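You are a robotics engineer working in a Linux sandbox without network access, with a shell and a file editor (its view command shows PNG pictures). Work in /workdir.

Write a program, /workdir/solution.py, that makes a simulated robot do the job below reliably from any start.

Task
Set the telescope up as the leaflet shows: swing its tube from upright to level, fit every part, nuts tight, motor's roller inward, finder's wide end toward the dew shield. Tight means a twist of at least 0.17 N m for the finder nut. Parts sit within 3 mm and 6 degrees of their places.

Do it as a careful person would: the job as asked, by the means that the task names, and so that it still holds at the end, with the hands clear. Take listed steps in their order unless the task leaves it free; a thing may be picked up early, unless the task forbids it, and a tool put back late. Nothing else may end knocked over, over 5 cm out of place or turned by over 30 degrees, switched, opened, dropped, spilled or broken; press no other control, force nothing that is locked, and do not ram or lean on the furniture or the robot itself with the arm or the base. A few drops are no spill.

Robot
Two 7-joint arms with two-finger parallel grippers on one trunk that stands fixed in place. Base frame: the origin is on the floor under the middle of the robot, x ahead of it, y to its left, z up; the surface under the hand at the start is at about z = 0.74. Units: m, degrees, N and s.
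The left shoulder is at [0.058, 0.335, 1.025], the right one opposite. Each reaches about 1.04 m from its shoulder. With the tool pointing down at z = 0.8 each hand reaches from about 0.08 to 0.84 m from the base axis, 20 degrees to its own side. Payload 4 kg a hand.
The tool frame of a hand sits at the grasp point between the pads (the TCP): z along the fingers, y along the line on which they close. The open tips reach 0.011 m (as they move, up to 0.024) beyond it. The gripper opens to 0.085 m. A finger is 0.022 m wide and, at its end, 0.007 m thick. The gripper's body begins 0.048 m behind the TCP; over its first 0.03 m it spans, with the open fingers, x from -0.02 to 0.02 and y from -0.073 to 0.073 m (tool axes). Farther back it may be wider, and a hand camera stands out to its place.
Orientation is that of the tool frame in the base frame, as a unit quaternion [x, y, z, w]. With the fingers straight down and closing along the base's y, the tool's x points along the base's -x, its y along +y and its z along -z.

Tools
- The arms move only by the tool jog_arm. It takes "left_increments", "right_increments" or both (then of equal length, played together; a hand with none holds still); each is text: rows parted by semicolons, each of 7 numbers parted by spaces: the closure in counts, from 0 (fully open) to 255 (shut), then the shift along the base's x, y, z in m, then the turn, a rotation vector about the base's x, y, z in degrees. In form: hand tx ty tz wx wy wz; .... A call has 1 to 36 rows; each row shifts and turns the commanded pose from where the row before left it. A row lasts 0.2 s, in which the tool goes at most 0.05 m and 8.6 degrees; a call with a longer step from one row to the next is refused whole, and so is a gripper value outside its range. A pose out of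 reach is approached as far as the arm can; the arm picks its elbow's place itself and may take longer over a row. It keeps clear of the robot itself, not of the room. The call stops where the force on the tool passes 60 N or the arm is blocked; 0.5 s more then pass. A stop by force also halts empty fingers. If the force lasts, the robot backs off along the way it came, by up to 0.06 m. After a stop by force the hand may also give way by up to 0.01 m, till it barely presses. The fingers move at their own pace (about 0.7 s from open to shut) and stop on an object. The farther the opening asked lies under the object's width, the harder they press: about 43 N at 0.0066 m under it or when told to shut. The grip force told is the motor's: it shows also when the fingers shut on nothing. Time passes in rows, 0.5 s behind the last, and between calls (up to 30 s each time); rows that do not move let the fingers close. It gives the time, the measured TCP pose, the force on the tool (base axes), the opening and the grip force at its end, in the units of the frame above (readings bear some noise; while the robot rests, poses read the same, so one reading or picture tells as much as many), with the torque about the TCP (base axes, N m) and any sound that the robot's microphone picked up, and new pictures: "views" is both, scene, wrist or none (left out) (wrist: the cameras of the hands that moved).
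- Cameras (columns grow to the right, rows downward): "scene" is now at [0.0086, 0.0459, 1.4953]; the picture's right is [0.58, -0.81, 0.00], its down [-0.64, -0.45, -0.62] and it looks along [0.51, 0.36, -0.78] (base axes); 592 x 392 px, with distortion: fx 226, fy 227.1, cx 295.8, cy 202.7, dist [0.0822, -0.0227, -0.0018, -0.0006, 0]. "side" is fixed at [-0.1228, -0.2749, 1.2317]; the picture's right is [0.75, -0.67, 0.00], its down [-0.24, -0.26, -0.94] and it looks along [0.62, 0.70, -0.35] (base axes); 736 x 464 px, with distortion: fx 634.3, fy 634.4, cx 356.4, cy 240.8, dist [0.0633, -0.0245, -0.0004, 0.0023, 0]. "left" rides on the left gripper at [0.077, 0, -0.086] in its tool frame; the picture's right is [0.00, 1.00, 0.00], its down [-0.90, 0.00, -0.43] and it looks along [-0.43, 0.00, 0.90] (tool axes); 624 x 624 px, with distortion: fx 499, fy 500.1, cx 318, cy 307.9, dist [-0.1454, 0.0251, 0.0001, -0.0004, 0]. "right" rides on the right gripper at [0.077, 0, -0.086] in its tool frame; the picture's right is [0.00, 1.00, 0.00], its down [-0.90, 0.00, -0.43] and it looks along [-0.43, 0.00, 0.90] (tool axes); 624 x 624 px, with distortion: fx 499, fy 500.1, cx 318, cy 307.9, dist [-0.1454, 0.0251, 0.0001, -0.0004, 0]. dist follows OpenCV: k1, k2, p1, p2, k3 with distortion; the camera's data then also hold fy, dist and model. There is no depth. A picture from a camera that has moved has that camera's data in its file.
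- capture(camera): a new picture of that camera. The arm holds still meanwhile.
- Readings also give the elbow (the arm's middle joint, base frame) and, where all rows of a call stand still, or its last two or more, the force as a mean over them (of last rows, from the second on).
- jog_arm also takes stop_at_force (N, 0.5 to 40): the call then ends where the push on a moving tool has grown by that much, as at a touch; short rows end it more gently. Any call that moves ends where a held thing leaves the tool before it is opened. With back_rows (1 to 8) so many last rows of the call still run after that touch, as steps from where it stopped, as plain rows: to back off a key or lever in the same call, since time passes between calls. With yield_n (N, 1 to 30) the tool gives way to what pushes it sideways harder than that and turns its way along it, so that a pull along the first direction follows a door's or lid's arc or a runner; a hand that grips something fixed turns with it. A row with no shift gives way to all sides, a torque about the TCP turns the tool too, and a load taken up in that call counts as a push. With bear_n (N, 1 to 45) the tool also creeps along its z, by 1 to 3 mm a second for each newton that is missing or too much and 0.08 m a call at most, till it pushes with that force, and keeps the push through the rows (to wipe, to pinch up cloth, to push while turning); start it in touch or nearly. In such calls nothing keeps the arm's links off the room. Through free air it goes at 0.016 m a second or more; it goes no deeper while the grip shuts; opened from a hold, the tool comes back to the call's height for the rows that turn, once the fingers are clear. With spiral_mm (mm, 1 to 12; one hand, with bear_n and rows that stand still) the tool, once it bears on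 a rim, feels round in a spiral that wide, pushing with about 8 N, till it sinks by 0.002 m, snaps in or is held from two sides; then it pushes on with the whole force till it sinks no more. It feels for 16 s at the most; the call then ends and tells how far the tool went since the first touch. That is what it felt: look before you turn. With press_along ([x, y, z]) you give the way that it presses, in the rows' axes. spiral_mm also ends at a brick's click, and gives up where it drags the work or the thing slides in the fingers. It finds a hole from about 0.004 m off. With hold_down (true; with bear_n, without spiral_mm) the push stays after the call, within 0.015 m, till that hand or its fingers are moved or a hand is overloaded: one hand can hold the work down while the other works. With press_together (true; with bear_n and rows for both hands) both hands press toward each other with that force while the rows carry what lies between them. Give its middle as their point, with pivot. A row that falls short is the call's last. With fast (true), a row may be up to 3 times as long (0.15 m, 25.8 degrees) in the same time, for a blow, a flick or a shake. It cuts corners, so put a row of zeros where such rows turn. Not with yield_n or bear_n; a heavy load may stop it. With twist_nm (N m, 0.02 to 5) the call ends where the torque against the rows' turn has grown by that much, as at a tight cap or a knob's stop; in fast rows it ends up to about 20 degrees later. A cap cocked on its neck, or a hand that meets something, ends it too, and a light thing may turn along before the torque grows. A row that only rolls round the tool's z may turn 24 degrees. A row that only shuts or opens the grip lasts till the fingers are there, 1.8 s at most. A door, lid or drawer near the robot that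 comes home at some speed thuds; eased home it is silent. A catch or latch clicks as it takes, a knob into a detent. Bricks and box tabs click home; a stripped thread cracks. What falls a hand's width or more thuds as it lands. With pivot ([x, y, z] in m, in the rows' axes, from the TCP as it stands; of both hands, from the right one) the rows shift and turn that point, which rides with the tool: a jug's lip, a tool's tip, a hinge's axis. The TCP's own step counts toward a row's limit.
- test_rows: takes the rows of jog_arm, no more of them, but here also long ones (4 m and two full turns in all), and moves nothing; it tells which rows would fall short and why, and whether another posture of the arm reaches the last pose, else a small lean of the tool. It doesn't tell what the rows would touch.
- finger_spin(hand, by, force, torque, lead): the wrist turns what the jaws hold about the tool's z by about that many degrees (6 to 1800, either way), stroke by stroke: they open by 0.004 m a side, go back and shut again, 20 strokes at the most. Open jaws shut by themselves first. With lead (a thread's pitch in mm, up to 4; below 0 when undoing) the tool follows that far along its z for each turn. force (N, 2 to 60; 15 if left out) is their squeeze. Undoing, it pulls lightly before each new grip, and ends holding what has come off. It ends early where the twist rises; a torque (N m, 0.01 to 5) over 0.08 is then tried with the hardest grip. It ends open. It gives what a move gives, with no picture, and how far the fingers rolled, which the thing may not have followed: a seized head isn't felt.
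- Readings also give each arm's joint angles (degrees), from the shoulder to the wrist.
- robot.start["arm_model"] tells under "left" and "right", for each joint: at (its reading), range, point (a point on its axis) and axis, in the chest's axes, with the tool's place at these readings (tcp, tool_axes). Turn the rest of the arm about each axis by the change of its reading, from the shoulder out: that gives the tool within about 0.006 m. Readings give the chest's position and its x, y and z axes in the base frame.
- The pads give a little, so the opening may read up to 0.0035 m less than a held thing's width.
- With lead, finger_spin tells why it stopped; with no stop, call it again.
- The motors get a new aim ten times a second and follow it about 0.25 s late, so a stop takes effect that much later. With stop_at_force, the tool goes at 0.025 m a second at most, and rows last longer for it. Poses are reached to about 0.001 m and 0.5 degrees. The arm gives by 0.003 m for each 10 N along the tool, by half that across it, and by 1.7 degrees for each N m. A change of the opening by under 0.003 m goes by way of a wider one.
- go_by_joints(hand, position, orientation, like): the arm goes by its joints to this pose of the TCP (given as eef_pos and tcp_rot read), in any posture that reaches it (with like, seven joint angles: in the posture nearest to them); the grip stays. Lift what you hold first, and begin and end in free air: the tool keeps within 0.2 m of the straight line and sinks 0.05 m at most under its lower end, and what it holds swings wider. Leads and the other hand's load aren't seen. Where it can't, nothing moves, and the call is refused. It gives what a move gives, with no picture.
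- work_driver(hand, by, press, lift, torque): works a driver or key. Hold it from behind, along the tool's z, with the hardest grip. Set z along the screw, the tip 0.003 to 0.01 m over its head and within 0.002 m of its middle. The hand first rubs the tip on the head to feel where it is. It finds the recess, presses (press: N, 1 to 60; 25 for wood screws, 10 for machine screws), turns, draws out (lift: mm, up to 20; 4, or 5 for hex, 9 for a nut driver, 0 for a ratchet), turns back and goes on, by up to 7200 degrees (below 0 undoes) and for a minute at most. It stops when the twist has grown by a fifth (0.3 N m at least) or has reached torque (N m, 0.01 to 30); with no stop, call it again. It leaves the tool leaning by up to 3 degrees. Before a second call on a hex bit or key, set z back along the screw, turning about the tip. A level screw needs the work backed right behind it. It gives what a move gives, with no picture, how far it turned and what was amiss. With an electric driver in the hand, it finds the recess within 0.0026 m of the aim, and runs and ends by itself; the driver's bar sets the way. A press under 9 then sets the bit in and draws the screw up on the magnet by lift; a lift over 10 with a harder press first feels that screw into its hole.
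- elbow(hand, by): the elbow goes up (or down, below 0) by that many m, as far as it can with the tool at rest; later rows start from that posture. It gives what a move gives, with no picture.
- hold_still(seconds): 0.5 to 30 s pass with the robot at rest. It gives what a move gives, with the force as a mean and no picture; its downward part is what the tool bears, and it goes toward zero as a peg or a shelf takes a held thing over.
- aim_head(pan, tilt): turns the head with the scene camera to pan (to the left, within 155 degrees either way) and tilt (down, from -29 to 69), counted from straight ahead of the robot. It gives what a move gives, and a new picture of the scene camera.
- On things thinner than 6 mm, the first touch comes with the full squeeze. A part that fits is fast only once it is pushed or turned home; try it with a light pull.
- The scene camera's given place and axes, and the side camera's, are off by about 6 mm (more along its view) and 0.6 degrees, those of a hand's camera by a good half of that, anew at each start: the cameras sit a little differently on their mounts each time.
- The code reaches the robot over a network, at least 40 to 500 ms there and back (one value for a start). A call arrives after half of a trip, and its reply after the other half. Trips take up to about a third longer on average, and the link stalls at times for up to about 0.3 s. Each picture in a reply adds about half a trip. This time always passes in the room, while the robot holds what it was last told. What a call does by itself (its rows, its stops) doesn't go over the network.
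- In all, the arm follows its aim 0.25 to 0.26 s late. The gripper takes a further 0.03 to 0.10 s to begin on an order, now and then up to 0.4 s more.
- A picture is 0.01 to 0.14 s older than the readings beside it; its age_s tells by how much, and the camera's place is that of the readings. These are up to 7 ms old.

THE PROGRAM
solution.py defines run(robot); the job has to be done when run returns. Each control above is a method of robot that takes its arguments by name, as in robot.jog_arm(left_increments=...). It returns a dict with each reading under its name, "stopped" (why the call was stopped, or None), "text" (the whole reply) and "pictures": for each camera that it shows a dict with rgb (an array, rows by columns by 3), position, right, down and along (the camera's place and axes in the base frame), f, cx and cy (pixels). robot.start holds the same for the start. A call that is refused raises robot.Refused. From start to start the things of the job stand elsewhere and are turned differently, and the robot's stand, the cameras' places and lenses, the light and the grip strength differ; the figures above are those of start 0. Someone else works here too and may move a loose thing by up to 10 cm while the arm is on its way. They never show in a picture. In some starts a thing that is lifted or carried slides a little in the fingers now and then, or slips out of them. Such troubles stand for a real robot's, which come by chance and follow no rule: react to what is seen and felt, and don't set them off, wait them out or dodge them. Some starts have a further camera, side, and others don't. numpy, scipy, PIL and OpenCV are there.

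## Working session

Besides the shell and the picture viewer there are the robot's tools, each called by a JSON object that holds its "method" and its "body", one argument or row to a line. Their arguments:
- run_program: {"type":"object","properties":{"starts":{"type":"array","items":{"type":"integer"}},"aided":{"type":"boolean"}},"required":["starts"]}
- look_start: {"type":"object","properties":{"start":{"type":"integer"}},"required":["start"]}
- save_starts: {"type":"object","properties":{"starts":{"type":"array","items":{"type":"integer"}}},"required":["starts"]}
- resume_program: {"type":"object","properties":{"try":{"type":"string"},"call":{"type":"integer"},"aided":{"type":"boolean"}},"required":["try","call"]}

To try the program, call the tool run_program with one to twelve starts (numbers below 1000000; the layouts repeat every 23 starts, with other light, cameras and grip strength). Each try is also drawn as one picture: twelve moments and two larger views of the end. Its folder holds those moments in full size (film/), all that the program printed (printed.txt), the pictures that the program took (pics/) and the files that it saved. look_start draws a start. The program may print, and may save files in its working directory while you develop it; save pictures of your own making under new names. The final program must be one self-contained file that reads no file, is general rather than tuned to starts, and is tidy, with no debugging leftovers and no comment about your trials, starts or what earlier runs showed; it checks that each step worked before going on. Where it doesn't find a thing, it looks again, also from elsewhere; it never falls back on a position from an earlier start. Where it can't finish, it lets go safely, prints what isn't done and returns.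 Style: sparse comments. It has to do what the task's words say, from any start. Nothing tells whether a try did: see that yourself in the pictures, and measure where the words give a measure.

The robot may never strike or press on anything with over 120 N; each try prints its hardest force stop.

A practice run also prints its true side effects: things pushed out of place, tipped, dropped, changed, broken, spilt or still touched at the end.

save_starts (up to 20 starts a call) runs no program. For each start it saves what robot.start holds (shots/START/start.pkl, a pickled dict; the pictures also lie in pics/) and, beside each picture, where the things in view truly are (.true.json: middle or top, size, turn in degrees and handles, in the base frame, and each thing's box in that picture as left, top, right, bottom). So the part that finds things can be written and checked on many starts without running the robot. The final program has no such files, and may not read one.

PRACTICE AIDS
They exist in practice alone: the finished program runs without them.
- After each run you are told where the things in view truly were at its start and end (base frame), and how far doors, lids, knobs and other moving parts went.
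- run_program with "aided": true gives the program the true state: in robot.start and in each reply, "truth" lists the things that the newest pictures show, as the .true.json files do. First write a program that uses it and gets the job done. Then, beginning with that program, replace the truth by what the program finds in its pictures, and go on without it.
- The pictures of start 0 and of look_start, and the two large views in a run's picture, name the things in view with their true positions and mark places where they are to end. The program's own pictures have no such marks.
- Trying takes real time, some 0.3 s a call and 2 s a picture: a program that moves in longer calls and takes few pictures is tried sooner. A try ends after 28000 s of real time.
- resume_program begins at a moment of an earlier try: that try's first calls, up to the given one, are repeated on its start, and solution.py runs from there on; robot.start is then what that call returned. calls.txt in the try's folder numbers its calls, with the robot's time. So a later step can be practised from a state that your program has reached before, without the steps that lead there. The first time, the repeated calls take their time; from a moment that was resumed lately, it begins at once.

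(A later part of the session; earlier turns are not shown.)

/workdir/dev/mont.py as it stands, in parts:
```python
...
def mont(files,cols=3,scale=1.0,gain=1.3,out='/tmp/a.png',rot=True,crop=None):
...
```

{"method": "run_program", "body": {
  "starts": [46,47,48,49,56]
}}

```text
start 46: the program ran to its end; ended at 2076 s after 1054 calls; force stops 0; side effects: none; picture: runs/032_start46/film.png
truly, at the start (base frame, m): roller motor middle [0.397, 0.689, 0.77], turned -158.0 degrees; battery pack middle [0.361, 0.765, 0.766], turned -123.0 degrees; keypad middle [0.395, 0.575, 0.76], turned 0.0 degrees; blue eyepiece middle [0.724, 0.232, 0.769], turned -163.0 degrees; green eyepiece middle [0.765, 0.425, 0.766], turned 141.0 degrees; red eyepiece middle [0.445, 0.115, 0.782], turned 139.0 degrees; barlow lens middle [0.422, 0.371, 0.779], turned -166.0 degrees; counterweight middle [0.576, 0.15, 0.76], turned 7.0 degrees; dew shield middle [0.62, 0.725, 0.781], turned -4.0 degrees; finder bracket middle [0.372, 0.472, 0.764], turned 164.0 degrees; finder scope middle [0.521, 0.88, 0.763], turned 88.0 degrees; finder nut middle [0.331, 0.254, 0.752], turned -93.0 degrees; finder nut middle [0.352, 0.195, 0.756], turned 0.0 degrees; telescope tube middle [0.588, 0.462, 0.956], turned to -0.0 degrees (shut 0.0, open 90.0); telescope stand middle [0.55, 0.46, 0.857], turned -90.0 degrees; telescope board middle [0.505, 0.46, 0.75], turned -90.0 degrees
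truly, at the end (base frame, m): roller motor middle [0.52, 0.514, 0.949], turned -90.0 degrees; battery pack middle [0.503, 0.589, 0.784], turned -91.0 degrees; keypad middle [0.503, 0.455, 0.778], turned 90.0 degrees; blue eyepiece middle [0.502, 0.39, 0.798], turned -134.0 degrees; green eyepiece middle [0.501, 0.333, 0.795], turned -128.0 degrees; red eyepiece middle [0.592, 0.605, 1.043], turned -11.0 degrees; barlow lens middle [0.591, 0.606, 1.002], turned 43.0 degrees; counterweight middle [0.59, 0.366, 0.988], turned 53.0 degrees; dew shield middle [0.59, 0.306, 0.948], turned -77.0 degrees; finder bracket middle [0.59, 0.462, 0.994], turned -90.0 degrees; finder scope middle [0.59, 0.465, 1.02], turned -90.0 degrees; finder nut middle [0.59, 0.509, 0.992], turned 129.0 degrees; finder nut middle [0.59, 0.413, 0.992], turned -57.0 degrees; telescope tube middle [0.588, 0.454, 0.951], turned to 89.9 degrees (shut 0.0, open 90.0)
truly, parts that move: telescope tube turns from 0 (shut) to 90 (open) degrees: -0 at the start, -0 to 90 on the way, 89.9 at the end
The telescope is set up.

start 47: the program ran to its end; ended at 1737 s after 794 calls; force stops 0; side effects: none; picture: runs/032_start47/film.png
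truly, at the start (base frame, m): roller motor middle [0.503, 0.778, 0.77], turned -108.0 degrees; battery pack middle [0.415, 0.757, 0.766], turned 144.0 degrees; keypad middle [0.353, 0.623, 0.76], turned 100.0 degrees; blue eyepiece middle [0.635, 0.049, 0.76], turned -44.0 degrees; green eyepiece middle [0.35, 0.185, 0.775], turned -51.0 degrees; red eyepiece middle [0.385, 0.296, 0.782], turned 173.0 degrees; barlow lens middle [0.453, 0.237, 0.779], turned 108.0 degrees; counterweight middle [0.707, 0.397, 0.751], turned 36.0 degrees; dew shield middle [0.62, 0.725, 0.781], turned -8.0 degrees; finder bracket middle [0.374, 0.464, 0.764], turned -46.0 degrees; finder scope middle [0.617, 0.816, 0.772], turned -59.0 degrees; finder nut middle [0.678, 0.268, 0.747], turned -144.0 degrees; finder nut middle [0.559, 0.144, 0.756], turned -21.0 degrees; telescope tube middle [0.588, 0.462, 0.956], turned to -0.0 degrees (shut 0.0, open 90.0); telescope stand middle [0.55, 0.46, 0.857], turned -90.0 degrees; telescope board middle [0.505, 0.46, 0.75], turned -90.0 degrees
truly, at the end (base frame, m): roller motor middle [0.52, 0.513, 0.949], turned -90.0 degrees; battery pack middle [0.502, 0.588, 0.784], turned 90.0 degrees; keypad middle [0.503, 0.454, 0.778], turned -90.0 degrees; blue eyepiece middle [0.502, 0.39, 0.798], turned 120.0 degrees; green eyepiece middle [0.503, 0.332, 0.795], turned -142.0 degrees; red eyepiece middle [0.385, 0.296, 0.782], turned 172.0 degrees; barlow lens middle [0.453, 0.237, 0.779], turned 108.0 degrees; counterweight middle [0.59, 0.364, 0.988], turned -69.0 degrees; dew shield middle [0.591, 0.305, 0.948], turned 0.0 degrees; finder bracket middle [0.59, 0.459, 0.994], turned -90.0 degrees; finder scope middle [0.617, 0.816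, 0.772], turned -59.0 degrees; finder nut middle [0.591, 0.411, 0.992], turned -61.0 degrees; finder nut middle [0.559, 0.144, 0.756], turned -21.0 degrees; telescope tube middle [0.588, 0.453, 0.951], turned to 90.0 degrees (shut 0.0, open 90.0)
truly, parts that move: telescope tube turns from 0 (shut) to 90 (open) degrees: -0 at the start, -0 to 90 on the way, 90 at the end
Trying again: the dew shield slipped out of the fingers.
Trying again: the finder nut slipped out of the fingers.
Trying again: the finder nut slipped out of the fingers.
Stopped: the finder nut would not go into its place.
Not done: finder nut, finder nut, finder scope, barlow lens, red eyepiece.

start 48: the program ran to its end; ended at 1318 s after 491 calls; force stops 0; side effects: none; picture: runs/032_start48/film.png
truly, at the start (base frame, m): roller motor middle [0.436, 0.765, 0.77], turned -87.0 degrees; battery pack middle [0.402, 0.691, 0.766], turned 80.0 degrees; keypad middle [0.286, 0.601, 0.76], turned 153.0 degrees; blue eyepiece middle [0.338, 0.067, 0.778], turned 179.0 degrees; green eyepiece middle [0.643, 0.298, 0.766], turned 12.0 degrees; red eyepiece middle [0.25, 0.094, 0.782], turned 137.0 degrees; barlow lens middle [0.471, 0.192, 0.779], turned -172.0 degrees; counterweight middle [0.456, 0.073, 0.76], turned -54.0 degrees; dew shield middle [0.52, 0.675, 0.781], turned -6.0 degrees; finder bracket middle [0.279, 0.413, 0.764], turned 109.0 degrees; finder scope middle [0.262, 0.732, 0.772], turned -50.0 degrees; finder nut middle [0.272, 0.513, 0.756], turned 35.0 degrees; finder nut middle [0.327, 0.004, 0.747], turned -101.0 degrees; telescope tube middle [0.487, 0.412, 0.956], turned to -0.0 degrees (shut 0.0, open 90.0); telescope stand middle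 [0.45, 0.41, 0.857], turned -90.0 degrees; yellow lead middle [0.563, -0.048, 0.743]
truly, at the end (base frame, m): roller motor middle [0.419, 0.463, 0.949], turned -90.0 degrees; battery pack middle [0.402, 0.539, 0.784], turned 90.0 degrees; keypad middle [0.402, 0.404, 0.778], turned -90.0 degrees; blue eyepiece middle [0.401, 0.34, 0.798], turned 148.0 degrees; green eyepiece middle [0.402, 0.282, 0.795], turned 42.0 degrees; red eyepiece middle [0.49, 0.556, 1.043], turned 46.0 degrees; barlow lens middle [0.49, 0.555, 1.002], turned 97.0 degrees; counterweight middle [0.49, 0.315, 0.988], turned -114.0 degrees; dew shield middle [0.49, 0.256, 0.948], turned -64.0 degrees; finder bracket middle [0.491, 0.411, 0.994], turned 90.0 degrees; finder scope middle [0.49, 0.414, 1.02], turned -90.0 degrees; finder nut middle [0.49, 0.458, 0.992], turned -167.0 degrees; finder nut middle [0.49, 0.362, 0.992], turned -62.0 degrees; telescope tube middle [0.487, 0.403, 0.951], turned to 89.9 degrees (shut 0.0, open 90.0)
truly, parts that move: telescope tube turns from 0 (shut) to 90 (open) degrees: -0 at the start, -0 to 90 on the way, 89.9 at the end
Trying again: the fingers did not get round the battery pack.
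The telescope is set up.

start 49: the program ran to its end; ended at 1428 s after 488 calls; force stops 0; side effects: none; picture: runs/032_start49/film.png
truly, at the start (base frame, m): roller motor middle [0.352, 0.768, 0.761], turned 114.0 degrees; battery pack middle [0.228, 0.556, 0.762], turned -3.0 degrees; keypad middle [0.253, 0.645, 0.76], turned 2.0 degrees; blue eyepiece middle [0.634, 0.112, 0.758], turned -81.0 degrees; green eyepiece middle [0.351, 0.138, 0.775], turned -55.0 degrees; red eyepiece middle [0.517, 0.021, 0.782], turned 34.0 degrees; barlow lens middle [0.278, 0.04, 0.779], turned 9.0 degrees; counterweight middle [0.599, 0.411, 0.751], turned -126.0 degrees; dew shield middle [0.52, 0.625, 0.781], turned 1.0 degrees; finder bracket middle [0.298, 0.376, 0.764], turned 113.0 degrees; finder scope middle [0.395, 0.615, 0.772], turned -34.0 degrees; finder nut middle [0.246, 0.252, 0.756], turned 112.0 degrees; finder nut middle [0.359, 0.069, 0.756], turned 155.0 degrees; telescope tube middle [0.488, 0.362, 0.956], turned to -0.0 degrees (shut 0.0, open 90.0); yellow lead middle [0.563, -0.098, 0.743]; telescope stand middle [0.45, 0.36, 0.857], turned -90.0 degrees
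truly, at the end (base frame, m): roller motor middle [0.419, 0.412, 0.949], turned -90.0 degrees; battery pack middle [0.402, 0.488, 0.784], turned 90.0 degrees; keypad middle [0.402, 0.354, 0.778], turned 90.0 degrees; blue eyepiece middle [0.402, 0.29, 0.798], turned 33.0 degrees; green eyepiece middle [0.402, 0.232, 0.795], turned -160.0 degrees; red eyepiece middle [0.49, 0.504, 1.043], turned -26.0 degrees; barlow lens middle [0.49, 0.505, 1.002], turned 160.0 degrees; counterweight middle [0.49, 0.266, 0.988], turned 129.0 degrees; dew shield middle [0.49, 0.206, 0.948], turned -80.0 degrees; finder bracket middle [0.49, 0.361, 0.994], turned -90.0 degrees; finder scope middle [0.49, 0.364, 1.02], turned -90.0 degrees; finder nut middle [0.49, 0.408, 0.992], turned -74.0 degrees; finder nut middle [0.49, 0.312, 0.993], turned 16.0 degrees; telescope tube middle [0.488, 0.353, 0.951], turned to 89.8 degrees (shut 0.0, open 90.0)
truly, parts that move: telescope tube turns from 0 (shut) to 90 (open) degrees: -0 at the start, -0 to 90 on the way, 89.8 at the end
The telescope is set up.

start 56: the program ran to its end; ended at 1330 s after 482 calls; force stops 0; side effects: none; picture: runs/032_start56/film.png
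truly, at the start (base frame, m): roller motor middle [0.395, 0.71, 0.77], turned 175.0 degrees; battery pack middle [0.312, 0.658, 0.766], turned -76.0 degrees; keypad middle [0.593, 0.381, 0.756], turned 40.0 degrees; blue eyepiece middle [0.604, -0.019, 0.769], turned 110.0 degrees; green eyepiece middle [0.357, 0.141, 0.775], turned -117.0 degrees; red eyepiece middle [0.384, -0.04, 0.773], turned -141.0 degrees; barlow lens middle [0.638, 0.115, 0.77], turned 160.0 degrees; counterweight middle [0.598, 0.212, 0.751], turned 84.0 degrees; dew shield middle [0.52, 0.625, 0.781], turned -9.0 degrees; finder bracket middle [0.295, 0.33, 0.764], turned -90.0 degrees; finder scope middle [0.278, 0.466, 0.772], turned -52.0 degrees; finder nut middle [0.23, 0.147, 0.747], turned 143.0 degrees; finder nut middle [0.501, 0.084, 0.756], turned 144.0 degrees; telescope tube middle [0.488, 0.362, 0.956], turned to -0.0 degrees (shut 0.0, open 90.0); telescope stand middle [0.45, 0.36, 0.857], turned -90.0 degrees; telescope leaflet middle [0.705, 0.687, 0.873], turned -95.0 degrees
truly, at the end (base frame, m): roller motor middle [0.418, 0.412, 0.949], turned -90.0 degrees; battery pack middle [0.402, 0.487, 0.784], turned -90.0 degrees; keypad middle [0.402, 0.354, 0.778], turned -90.0 degrees; blue eyepiece middle [0.402, 0.29, 0.798], turned -85.0 degrees; green eyepiece middle [0.401, 0.232, 0.795], turned -132.0 degrees; red eyepiece middle [0.489, 0.505, 1.043], turned -111.0 degrees; barlow lens middle [0.489, 0.505, 1.002], turned -139.0 degrees; counterweight middle [0.49, 0.265, 0.988], turned 39.0 degrees; dew shield middle [0.49, 0.206, 0.948], turned -78.0 degrees; finder bracket middle [0.489, 0.36, 0.994], turned 90.0 degrees; finder scope middle [0.489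, 0.364, 1.02], turned -90.0 degrees; finder nut middle [0.49, 0.408, 0.992], turned 73.0 degrees; finder nut middle [0.49, 0.312, 0.993], turned 121.0 degrees; telescope tube middle [0.487, 0.353, 0.951], turned to 89.9 degrees (shut 0.0, open 90.0)
truly, parts that move: telescope tube turns from 0 (shut) to 90 (open) degrees: -0 at the start, -0 to 90 on the way, 89.9 at the end
Trying again: the fingers did not get round the battery pack.
The telescope is set up.
```

```bash
cd /workdir; grep -n finger_spin runs/032_start47/calls.txt | head; ls runs/032_start47/pics | tr '\n' ' ' | cut -c1-3000; echo; for s in 46 48 49 56; do echo $s; awk '/finger_spin/{printf "%s@%s ",$1,$2; f=1; next} f&&/capture/{printf "| end %s@%s\n",$1,$2; f=0}' runs/032_start$s/calls.txt; done
```

```text
000_left.json 000_left.png 000_right.json 000_right.png 000_scene.json 000_scene.png 000_side.json 000_side.png 007_left.json 007_left.png 011_left.json 011_left.png 015_left.json 015_left.png 019_left.json 019_left.png 021_left.json 021_left.png 024_left.json 024_left.png 029_left.json 029_left.png 032_left.json 032_left.png 037_left.json 037_left.png 039_left.json 039_left.png 042_left.json 042_left.png 048_left.json 048_left.png 053_left.json 053_left.png 056_left.json 056_left.png 058_left.json 058_left.png 062_left.json 062_left.png 065_left.json 065_left.png 070_left.json 070_left.png 073_left.json 073_left.png 076_left.json 076_left.png 080_left.json 080_left.png 085_left.json 085_left.png 090_left.json 090_left.png 092_left.json 092_left.png 102_left.json 102_left.png 107_left.json 107_left.png 110_left.json 110_left.png 115_left.json 115_left.png 118_left.json 118_left.png 121_left.json 121_left.png 130_left.json 130_left.png 137_left.json 137_left.png 140_left.json 140_left.png 145_left.json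 145_left.png 151_left.json 151_left.png 153_left.json 153_left.png 162_left.json 162_left.png 167_left.json 167_left.png 170_left.json 170_left.png 175_left.json 175_left.png 179_left.json 179_left.png 181_left.json 181_left.png 190_left.json 190_left.png 196_left.json 196_left.png 218_left.json 218_left.png 221_left.json 221_left.png 224_left.json 224_left.png 227_left.json 227_left.png 232_left.json 232_left.png 235_left.json 235_left.png 237_left.json 237_left.png 244_left.json 244_left.png 250_left.json 250_left.png 253_left.json 253_left.png 257_left.json 257_left.png 264_left.json 264_left.png 267_left.json 267_left.png 269_left.json 269_left.png 275_left.json 275_left.png 278_left.json 278_left.png 282_left.json 282_left.png 287_left.json 287_left.png 290_left.json 290_left.png 297_left.json 297_left.png 302_left.json 302_left.png 306_left.json 306_left.png 310_left.json 310_left.png 314_left.json 314_left.png 316_left.json 316_left.png 325_left.json 325_left.png 329_left.json 329_left.png 332_left.json 332_left.png 336_left.json 336_left.png 339_left.json 339_left.png 341_left.json 341_left.png 350_left.json 350_left.png 355_left.json 355_left.png 358_left.json 358_left.png 363_left.json 363_left.png 369_left.json 369_left.png 373_left.json 373_left.png 377_left.json 377_left.png 381_left.json 381_left.png 384_left.json 384_left.png 388_left.json 388_left.png 393_left.json 393_left.png 396_left.json 396_left.png 401_left.json 401_left.png 404_left.json 404_left.png 407_left.json 407_left.png 411_left.json 411_left.png 415_left.json 415_left.png 417_left.json 417_left.png 425_left.json 425_left.png 429_left.json 429_left.png 432_left.json 432_left.png 436_left.json 436_left.png 440_left.json 440_left.png 444_left.json 444_left.png 447_left.json 447_left.png 449_left.json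 449_left.png 454_left.json 454_left.png 460_left.json 460_left.png 465_left.json 465_left.png 468_left.json 468_left.png 472_left.json 472_left.png 475_left.json 475_left.png

46
309@715.4 310@787.6 311@836.9 | end 465@1028.9
515@1196.5 516@1256.2 517@1320.0 | end 954@1866.6
48
321@707.2 322@768.5 323@820.8 | end 337@836.9
377@987.6 378@1048.9 379@1101.5 | end 395@1119.1
49
325@813.4 326@876.7 327@929.8 | end 345@951.1
377@1084.4 378@1145.2 379@1199.9 | end 393@1216.3
56
328@773.2 329@834.2 330@888.2 | end 344@904.2
373@1021.3 374@1082.9 375@1138.2 | end 390@1155.2
```

View /workdir/runs/032_start47/film.png

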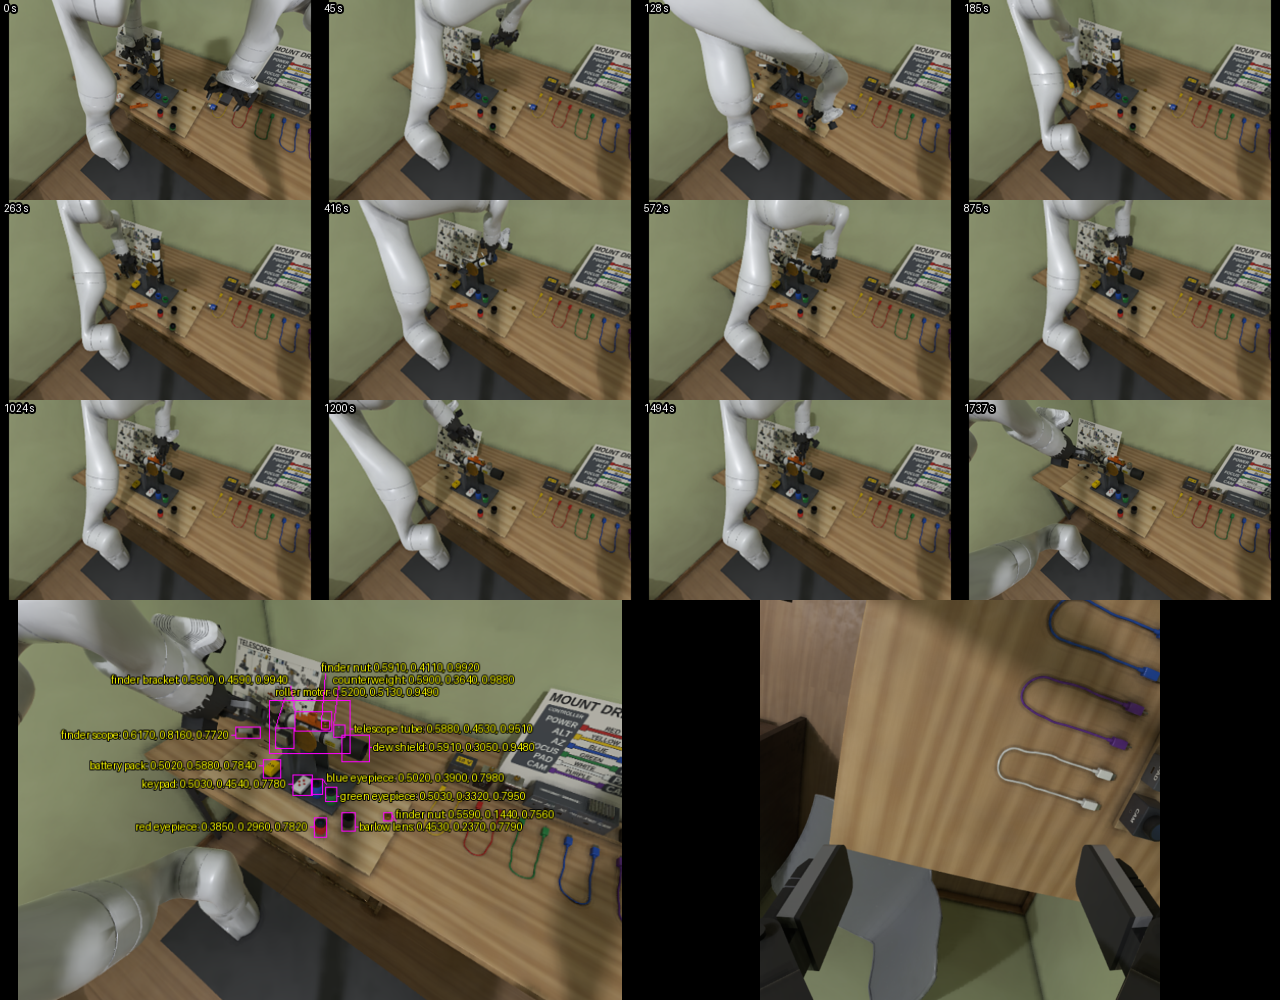

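```bash
cd /workdir; grep -n 'NUT' src/b_model.py src/f_scene.py src/h_find.py | cut -c1-220; sed -n '/^class Part/,/^class Scene/p' src/f_scene.py; awk '$2>690 && $2<1130 {printf "%s:%s:%s ",$1,$2,substr($4,1,3)}' runs/032_start47/calls.txt; ls runs/032_start47/pics | grep png | wc -l; ls runs/032_start47/pics | tail -3; cat dev/mont.py
```

```text
src/b_model.py:108:NUT = Shape([disc(7.5, (0, 4), 'brass', bore=3), disc(12.5, (4, 14.5), 'brass', bore=3, rounding=0.5)])
src/f_scene.py:39:        self.rise = 7 * MM * (shape is NUT)
src/f_scene.py:71:        return Part('finder nut', NUT, 'brass', round_z, [up, on_end, over], holds, True, shift(0, side * STUD, RAIL + 6), 12.3)
class Part:
    """turns: what leaves it the same; rests: the ways it can lie; entry: how deep it goes into its seat, in mm."""

    def __init__(self, name, shape, paint, turns, rests, grips, on_tube, seat, entry, way=-Z, twins=(np.eye(4),)):
        self.name, self.shape, self.paint, self.turns, self.rests, self.twins = name, shape, paint, turns, rests, twins
        self.grips, self.on_tube, self.seat, self.entry, self.way = grips, on_tube, seat, entry * MM, way
        self.rise = 7 * MM * (shape is NUT)
        self.pose, self.failed = None, []
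        self.lost = self.handled = self.spun = self.fitted = False

    @property
    def middle(self):
        return apply(self.pose, self.shape.middle)

    def same_pose(self, A, B, distance, degrees):
        centre = frame(None, self.shape.middle)
        return any(close(A @ T @ centre, B @ centre, distance, degrees) for T in self.turns)

    def sits_at(self, T, goal, distance):
        axis = X if self.shape is DEW_SHIELD else Z
        return (angle_between(T[:3, :3] @ axis, goal[:3, :3] @ axis) < 5
                and self.same_pose(T, goal, distance, 10 if len(self.turns) > 2 else 5))


def make_parts():
    """The parts in the leaflet's order."""
    once, twice, round_z, both = turns_about(Z, 1), turns_about(Z, 2), turns_about(Z, 24), (1, -1)
    up, on_end, on_side, over = np.eye(3), turn(Y, 90), turn(X, 90), turn(X, 180)

    def lens(name, shape, height, width, on_tube, seat):
        holds = grips(heights(height - 16, height - 11), Y, width) + grips(heights(height - 26), Y, width, 1, most=180)
        holds += end_grips(Z, 0, height)
        return Part(name, shape, shape.paints[1], round_z, [up, on_end, over], holds, on_tube, seat, 22.5)

    def nut(side):
        holds = (grips(heights(10.5, 12.5), Y, 25) + grips(heights(9.3), Y, 25, 1, most=180, past=3)
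                 + grips(heights(10.5), Y, 25, 2, past=4, asides=(-7, 7))
                 + grips(heights(7.5), Y, 25, 2, toward=Z, most=48, past=2, asides=(-7, 7)) + end_grips(Z, 0, 14.5))
        return Part('finder nut', NUT, 'brass', round_z, [up, on_end, over], holds, True, shift(0, side * STUD, RAIL + 6), 12.3)

    rolled = [grip for roll, past in ((25, 8), (45, 5), (58, 3), (76, 8)) for R in (turn(X, roll), turn(X, -roll))
              for grip in grips([(-24, 0, 32)], R @ Y, 20.4, 1 + roll / 30, both, R @ -Z, 48, past)]
    return [
        Part('keypad', KEYPAD, 'white', twice, [up, on_end, on_side, over],
             [Grip((x, 0, 19.5), flip * Y, turn(Y, pitch) @ -Z, 40, 0.2 * rank) for flip in both
              for rank, (x, pitch) in enumerate(((24, 18), (26, 15), (28, 12), (28, 9)))]
             + grips([(0, 0, 17), (24, 0, 19.5)], Y, 40, 1, both)
             + grips([(22, 0, 10)], Y, 40, 3, both, most=180, past=1) + grips(heights(10), X, 70, 3, most=180, past=1)
             + grips([(24, 0, 5)], Y, 40, 3, both, Z, past=3),
             False, shift(*KEYPAD_TRAY, PLATE), 6.5),
        Part('battery pack', BATTERY, 'yellow', twice, [up, on_side, on_end, over],
             grips([(0, 0, 24), (14, 0, 24)], Y, 34, 0, both) + grips(heights(24), X, 58, 1)
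             + grips(heights(17), X, 58, 2, most=180) + grips([(12, 0, 17)], Y, 34, 2, both, most=180),
             False, shift(*BATTERY_TRAY, PLATE), 8.7, twins=turns_about(X, 4)),
        lens('blue eyepiece', eyepiece(58, 'blue'), 58, 36, False, shift(*BLUE_CUP, 20)),
        lens('green eyepiece', eyepiece(52, 'green'), 52, 36, False, shift(*GREEN_CUP, 20)),
        Part('roller motor', MOTOR, 'black', once, [up, turn(Y, -90)],
             grips(heights(27, 33), Y, 42, 0, both) + grips(heights(40), X, 38, 2, both, most=24)
             + grips(heights(21), Y, 42, 2, both, most=180),
             False, shift(*MOTOR_TRAY, MOTOR_FLOOR), 7.6, twins=turns_about(X, 4)),
        Part('dew shield', DEW_SHIELD, 'black', turns_about(X, 24), [up, on_end],
             grips([(0, 0, -4)], Y, 58.6, 0, both) + grips([(0, 0, 0)], Y, 58.6, 1, most=180, past=4)
             + end_grips(X, -30, 30),
             True, shift(0, FLANGE - 30, 0) @ frame(turn(Z, 90)), FLANGE - CELL_END, Y, twice),
        Part('counterweight', COUNTERWEIGHT, 'steel', round_z, [up, on_end],
             grips(heights(13, 16), Y, 32) + grips(heights(11), Y, 32, 1, most=180, past=3) + end_grips(Z, 0, 22),
             True, shift(0, PEG, PEG_FOOT), 28, twins=turns_about(X, 2)),
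        Part('finder bracket', BRACKET, 'orange', twice, [up, on_side, turn(X, 145), over],
             grips(heights(19, 23), Y, 17) + grips(heights(19, 23), X, 27, 0.5) + grips(heights(19), X, 27, 2, most=180, past=3)
             + grips([(0, 0, 3), (30, 0, 3)], Y, 24, 3, both, Z, 36, 6),
             True, shift(0, 0, RAIL) @ frame(turn(Z, 90)), 18.1),
        nut(-1), nut(1),
        Part('finder scope', FINDER, 'white', once, [up, turn(X, 76), turn(X, -76)],
             grips([(0, 0, 32), (-24, 0, 32)], Y, 20.4, 0, both) + rolled,
             True, shift(0, 0, RAIL + SOCKET_FLOOR) @ frame(turn(Z, -90)), 11.3),
        lens('barlow lens', BARLOW, 60, 39.4, True, shift(0, DIAGONAL, 22.2)),
        lens('red eyepiece', eyepiece(66, 'red'), 66, 36, True, shift(0, DIAGONAL, 60.2))]


def tube_pose(stand, swing):
    return stand @ shift(*PIVOT) @ frame(turn(X, swing - 90))


class Scene:
308:693.8:go_ 309:695.2:jog 310:696.5:jog 311:696.9:cap 312:698.3:jog 313:702.6:jog 314:703.0:cap 315:704.8:jog 316:706.0:jog 317:707.5:jog 318:707.9:cap 319:711.8:jog 320:713.3:jog 321:716.1:go_ 322:717.6:jog 323:719.1:jog 324:719.5:cap 325:723.0:jog 326:726.9:go_ 327:729.8:jog 328:730.2:cap 329:733.8:jog 330:737.5:go_ 331:739.6:jog 332:740.0:cap 333:745.6:jog 334:749.0:go_ 335:749.4:cap 336:750.8:jog 337:755.1:jog 338:755.5:cap 339:757.8:jog 340:759.0:jog 341:760.5:jog 342:760.9:cap 343:764.8:jog 344:766.3:jog 345:769.7:go_ 346:771.4:jog 347:771.8:cap 348:776.0:go_ 349:778.1:jog 350:778.5:cap 351:781.2:jog 352:784.8:go_ 353:786.8:jog 354:787.2:cap 355:791.8:jog 356:797.2:go_ 357:797.6:cap 358:799.0:jog 359:803.4:jog 360:803.8:cap 361:805.6:jog 362:806.9:jog 363:808.5:jog 364:808.9:cap 365:812.1:jog 366:820.0:go_ 367:822.1:jog 368:822.5:cap 369:824.4:jog 370:824.8:cap 371:827.0:jog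 372:828.1:jog 373:830.0:jog 374:831.3:jog 375:833.4:jog 376:834.7:jog 377:835.0:cap 378:841.9:go_ 379:843.8:jog 380:845.3:jog 381:845.6:cap 382:848.8:go_ 383:851.3:go_ 384:851.7:cap 385:857.9:jog 386:860.5:jog 387:868.8:go_ 388:869.1:cap 389:870.6:jog 390:874.9:jog 391:875.3:cap 392:877.1:jog 393:879.0:jog 394:880.5:jog 395:880.9:cap 396:892.6:go_ 397:894.7:jog 398:895.1:cap 399:897.1:jog 400:897.5:cap 401:899.8:jog 402:900.9:jog 403:902.6:jog 404:904.2:jog 405:904.6:cap 406:912.1:jog 407:913.4:jog 408:914.7:jog 409:916.8:jog 410:918.1:jog 411:918.4:cap 412:921.5:go_ 413:923.5:jog 414:925.0:jog 415:925.4:cap 416:928.6:go_ 417:931.1:go_ 418:931.4:cap 419:937.3:jog 420:939.9:jog 421:945.1:go_ 422:945.5:cap 423:946.9:jog 424:951.2:jog 425:951.5:cap 426:953.4:jog 427:955.2:jog 428:956.7:jog 429:957.1:cap 430:966.7:go_ 431:969.0:jog 432:969.3:cap 433:971.3:jog 434:971.7:cap 435:973.9:jog 436:975.0:jog 437:976.8:jog 438:978.4:jog 439:978.8:cap 440:984.7:jog 441:986.0:jog 442:987.3:jog 443:989.4:jog 444:990.7:jog 445:991.0:cap 446:994.8:go_ 447:997.5:jog 448:999.0:jog 449:999.4:cap 450:1002.6:go_ 451:1005.2:go_ 452:1005.6:cap 453:1010.9:jog 454:1015.6:go_ 455:1016.0:cap 456:1017.4:jog 457:1021.7:jog 458:1022.1:cap 459:1023.9:jog 460:1025.7:jog 461:1027.2:jog 462:1027.6:cap 463:1031.3:jog 464:1039.2:go_ 465:1039.6:cap 466:1041.7:jog 467:1042.0:cap 468:1044.2:jog 469:1045.3:jog 470:1047.2:jog 471:1048.5:jog 472:1051.4:jog 473:1052.7:jog 474:1053.0:cap 475:1056.8:go_ 476:1058.4:jog 477:1058.8:cap 478:1062.6:go_ 479:1065.6:go_ 480:1066.0:cap 481:1072.4:jog 482:1075.8:go_ 483:1076.2:cap 484:1077.6:jog 485:1081.9:jog 486:1082.3:cap 487:1084.1:jog 488:1086.0:jog 489:1087.5:jog 490:1087.9:cap 491:1091.1:go_ 492:1091.5:cap 493:1093.5:jog 494:1094.0:cap 495:1096.5:jog 496:1097.6:jog 497:1098.7:jog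 498:1100.6:jog 499:1101.9:jog 500:1104.0:jog 501:1105.3:jog 502:1105.7:cap 503:1108.8:go_ 504:1110.3:jog 505:1110.7:cap 506:1113.8:go_ 507:1116.3:go_ 508:1116.7:cap 509:1122.7:jog 510:1125.3:jog 511:1129.0:go_ 512:1129.4:cap 210
852_left.png
854_left.json
854_left.png
import cv2,numpy as np,sys
def mont(files,cols=3,scale=1.0,gain=1.3,out='/tmp/a.png',rot=True,crop=None):
    ims=[]
    for f in files:
        im=cv2.imread(f) if isinstance(f,str) else f
        if rot: im=cv2.rotate(im,cv2.ROTATE_180)
        if crop: im=im[crop[1]:crop[3],crop[0]:crop[2]]
        im=(255*np.clip(im/255.*gain,0,1)**0.85).astype('uint8')
        im=cv2.resize(im,None,fx=scale,fy=scale,interpolation=cv2.INTER_CUBIC if scale>1 else cv2.INTER_AREA)
        if isinstance(f,str): cv2.putText(im,f.split('/')[-1][:-4],(3,12),0,0.45,(0,255,255),1)
        ims.append(im)
    H=max(i.shape[0] for i in ims); W=max(i.shape[1] for i in ims)
    ims=[cv2.copyMakeBorder(i,0,H-i.shape[0],0,W-i.shape[1],0) for i in ims]
    while len(ims)%cols: ims.append(np.zeros_like(ims[0]))
    cv2.imwrite(out,np.vstack([np.hstack(ims[i:i+cols]) for i in range(0,len(ims),cols)]))
if __name__=='__main__':
    mont(sys.argv[3:],int(sys.argv[1]),float(sys.argv[2]))
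```

```bash
cd /workdir; python3 - <<'E'
import sys,glob; sys.path.insert(0,'/workdir/dev')
from mont import mont
caps=[int(l.split()[0]) for l in open('runs/032_start47/calls.txt') if l.split()[-1]=='capture']
pics=sorted(glob.glob('runs/032_start47/pics/*_left.png'))[1:]
print(len(caps),len(pics))
m=dict(zip(caps,pics))
sel=[c for c in caps if 311<=c<=411]
print([(c,m[c][-12:-9]) for c in sel])
mont([m[c] for c in sel][:24],6,0.75,crop=(170,120,460,400))
E
```

```text
206 206
[(311, '355'), (314, '358'), (318, '363'), (324, '369'), (328, '373'), (332, '377'), (335, '381'), (338, '384'), (342, '388'), (347, '393'), (350, '396'), (354, '401'), (357, '404'), (360, '407'), (364, '411'), (368, '415'), (370, '417'), (377, '425'), (381, '429'), (384, '432'), (388, '436'), (391, '440'), (395, '444'), (398, '447'), (400, '449'), (405, '454'), (411, '460')]
```

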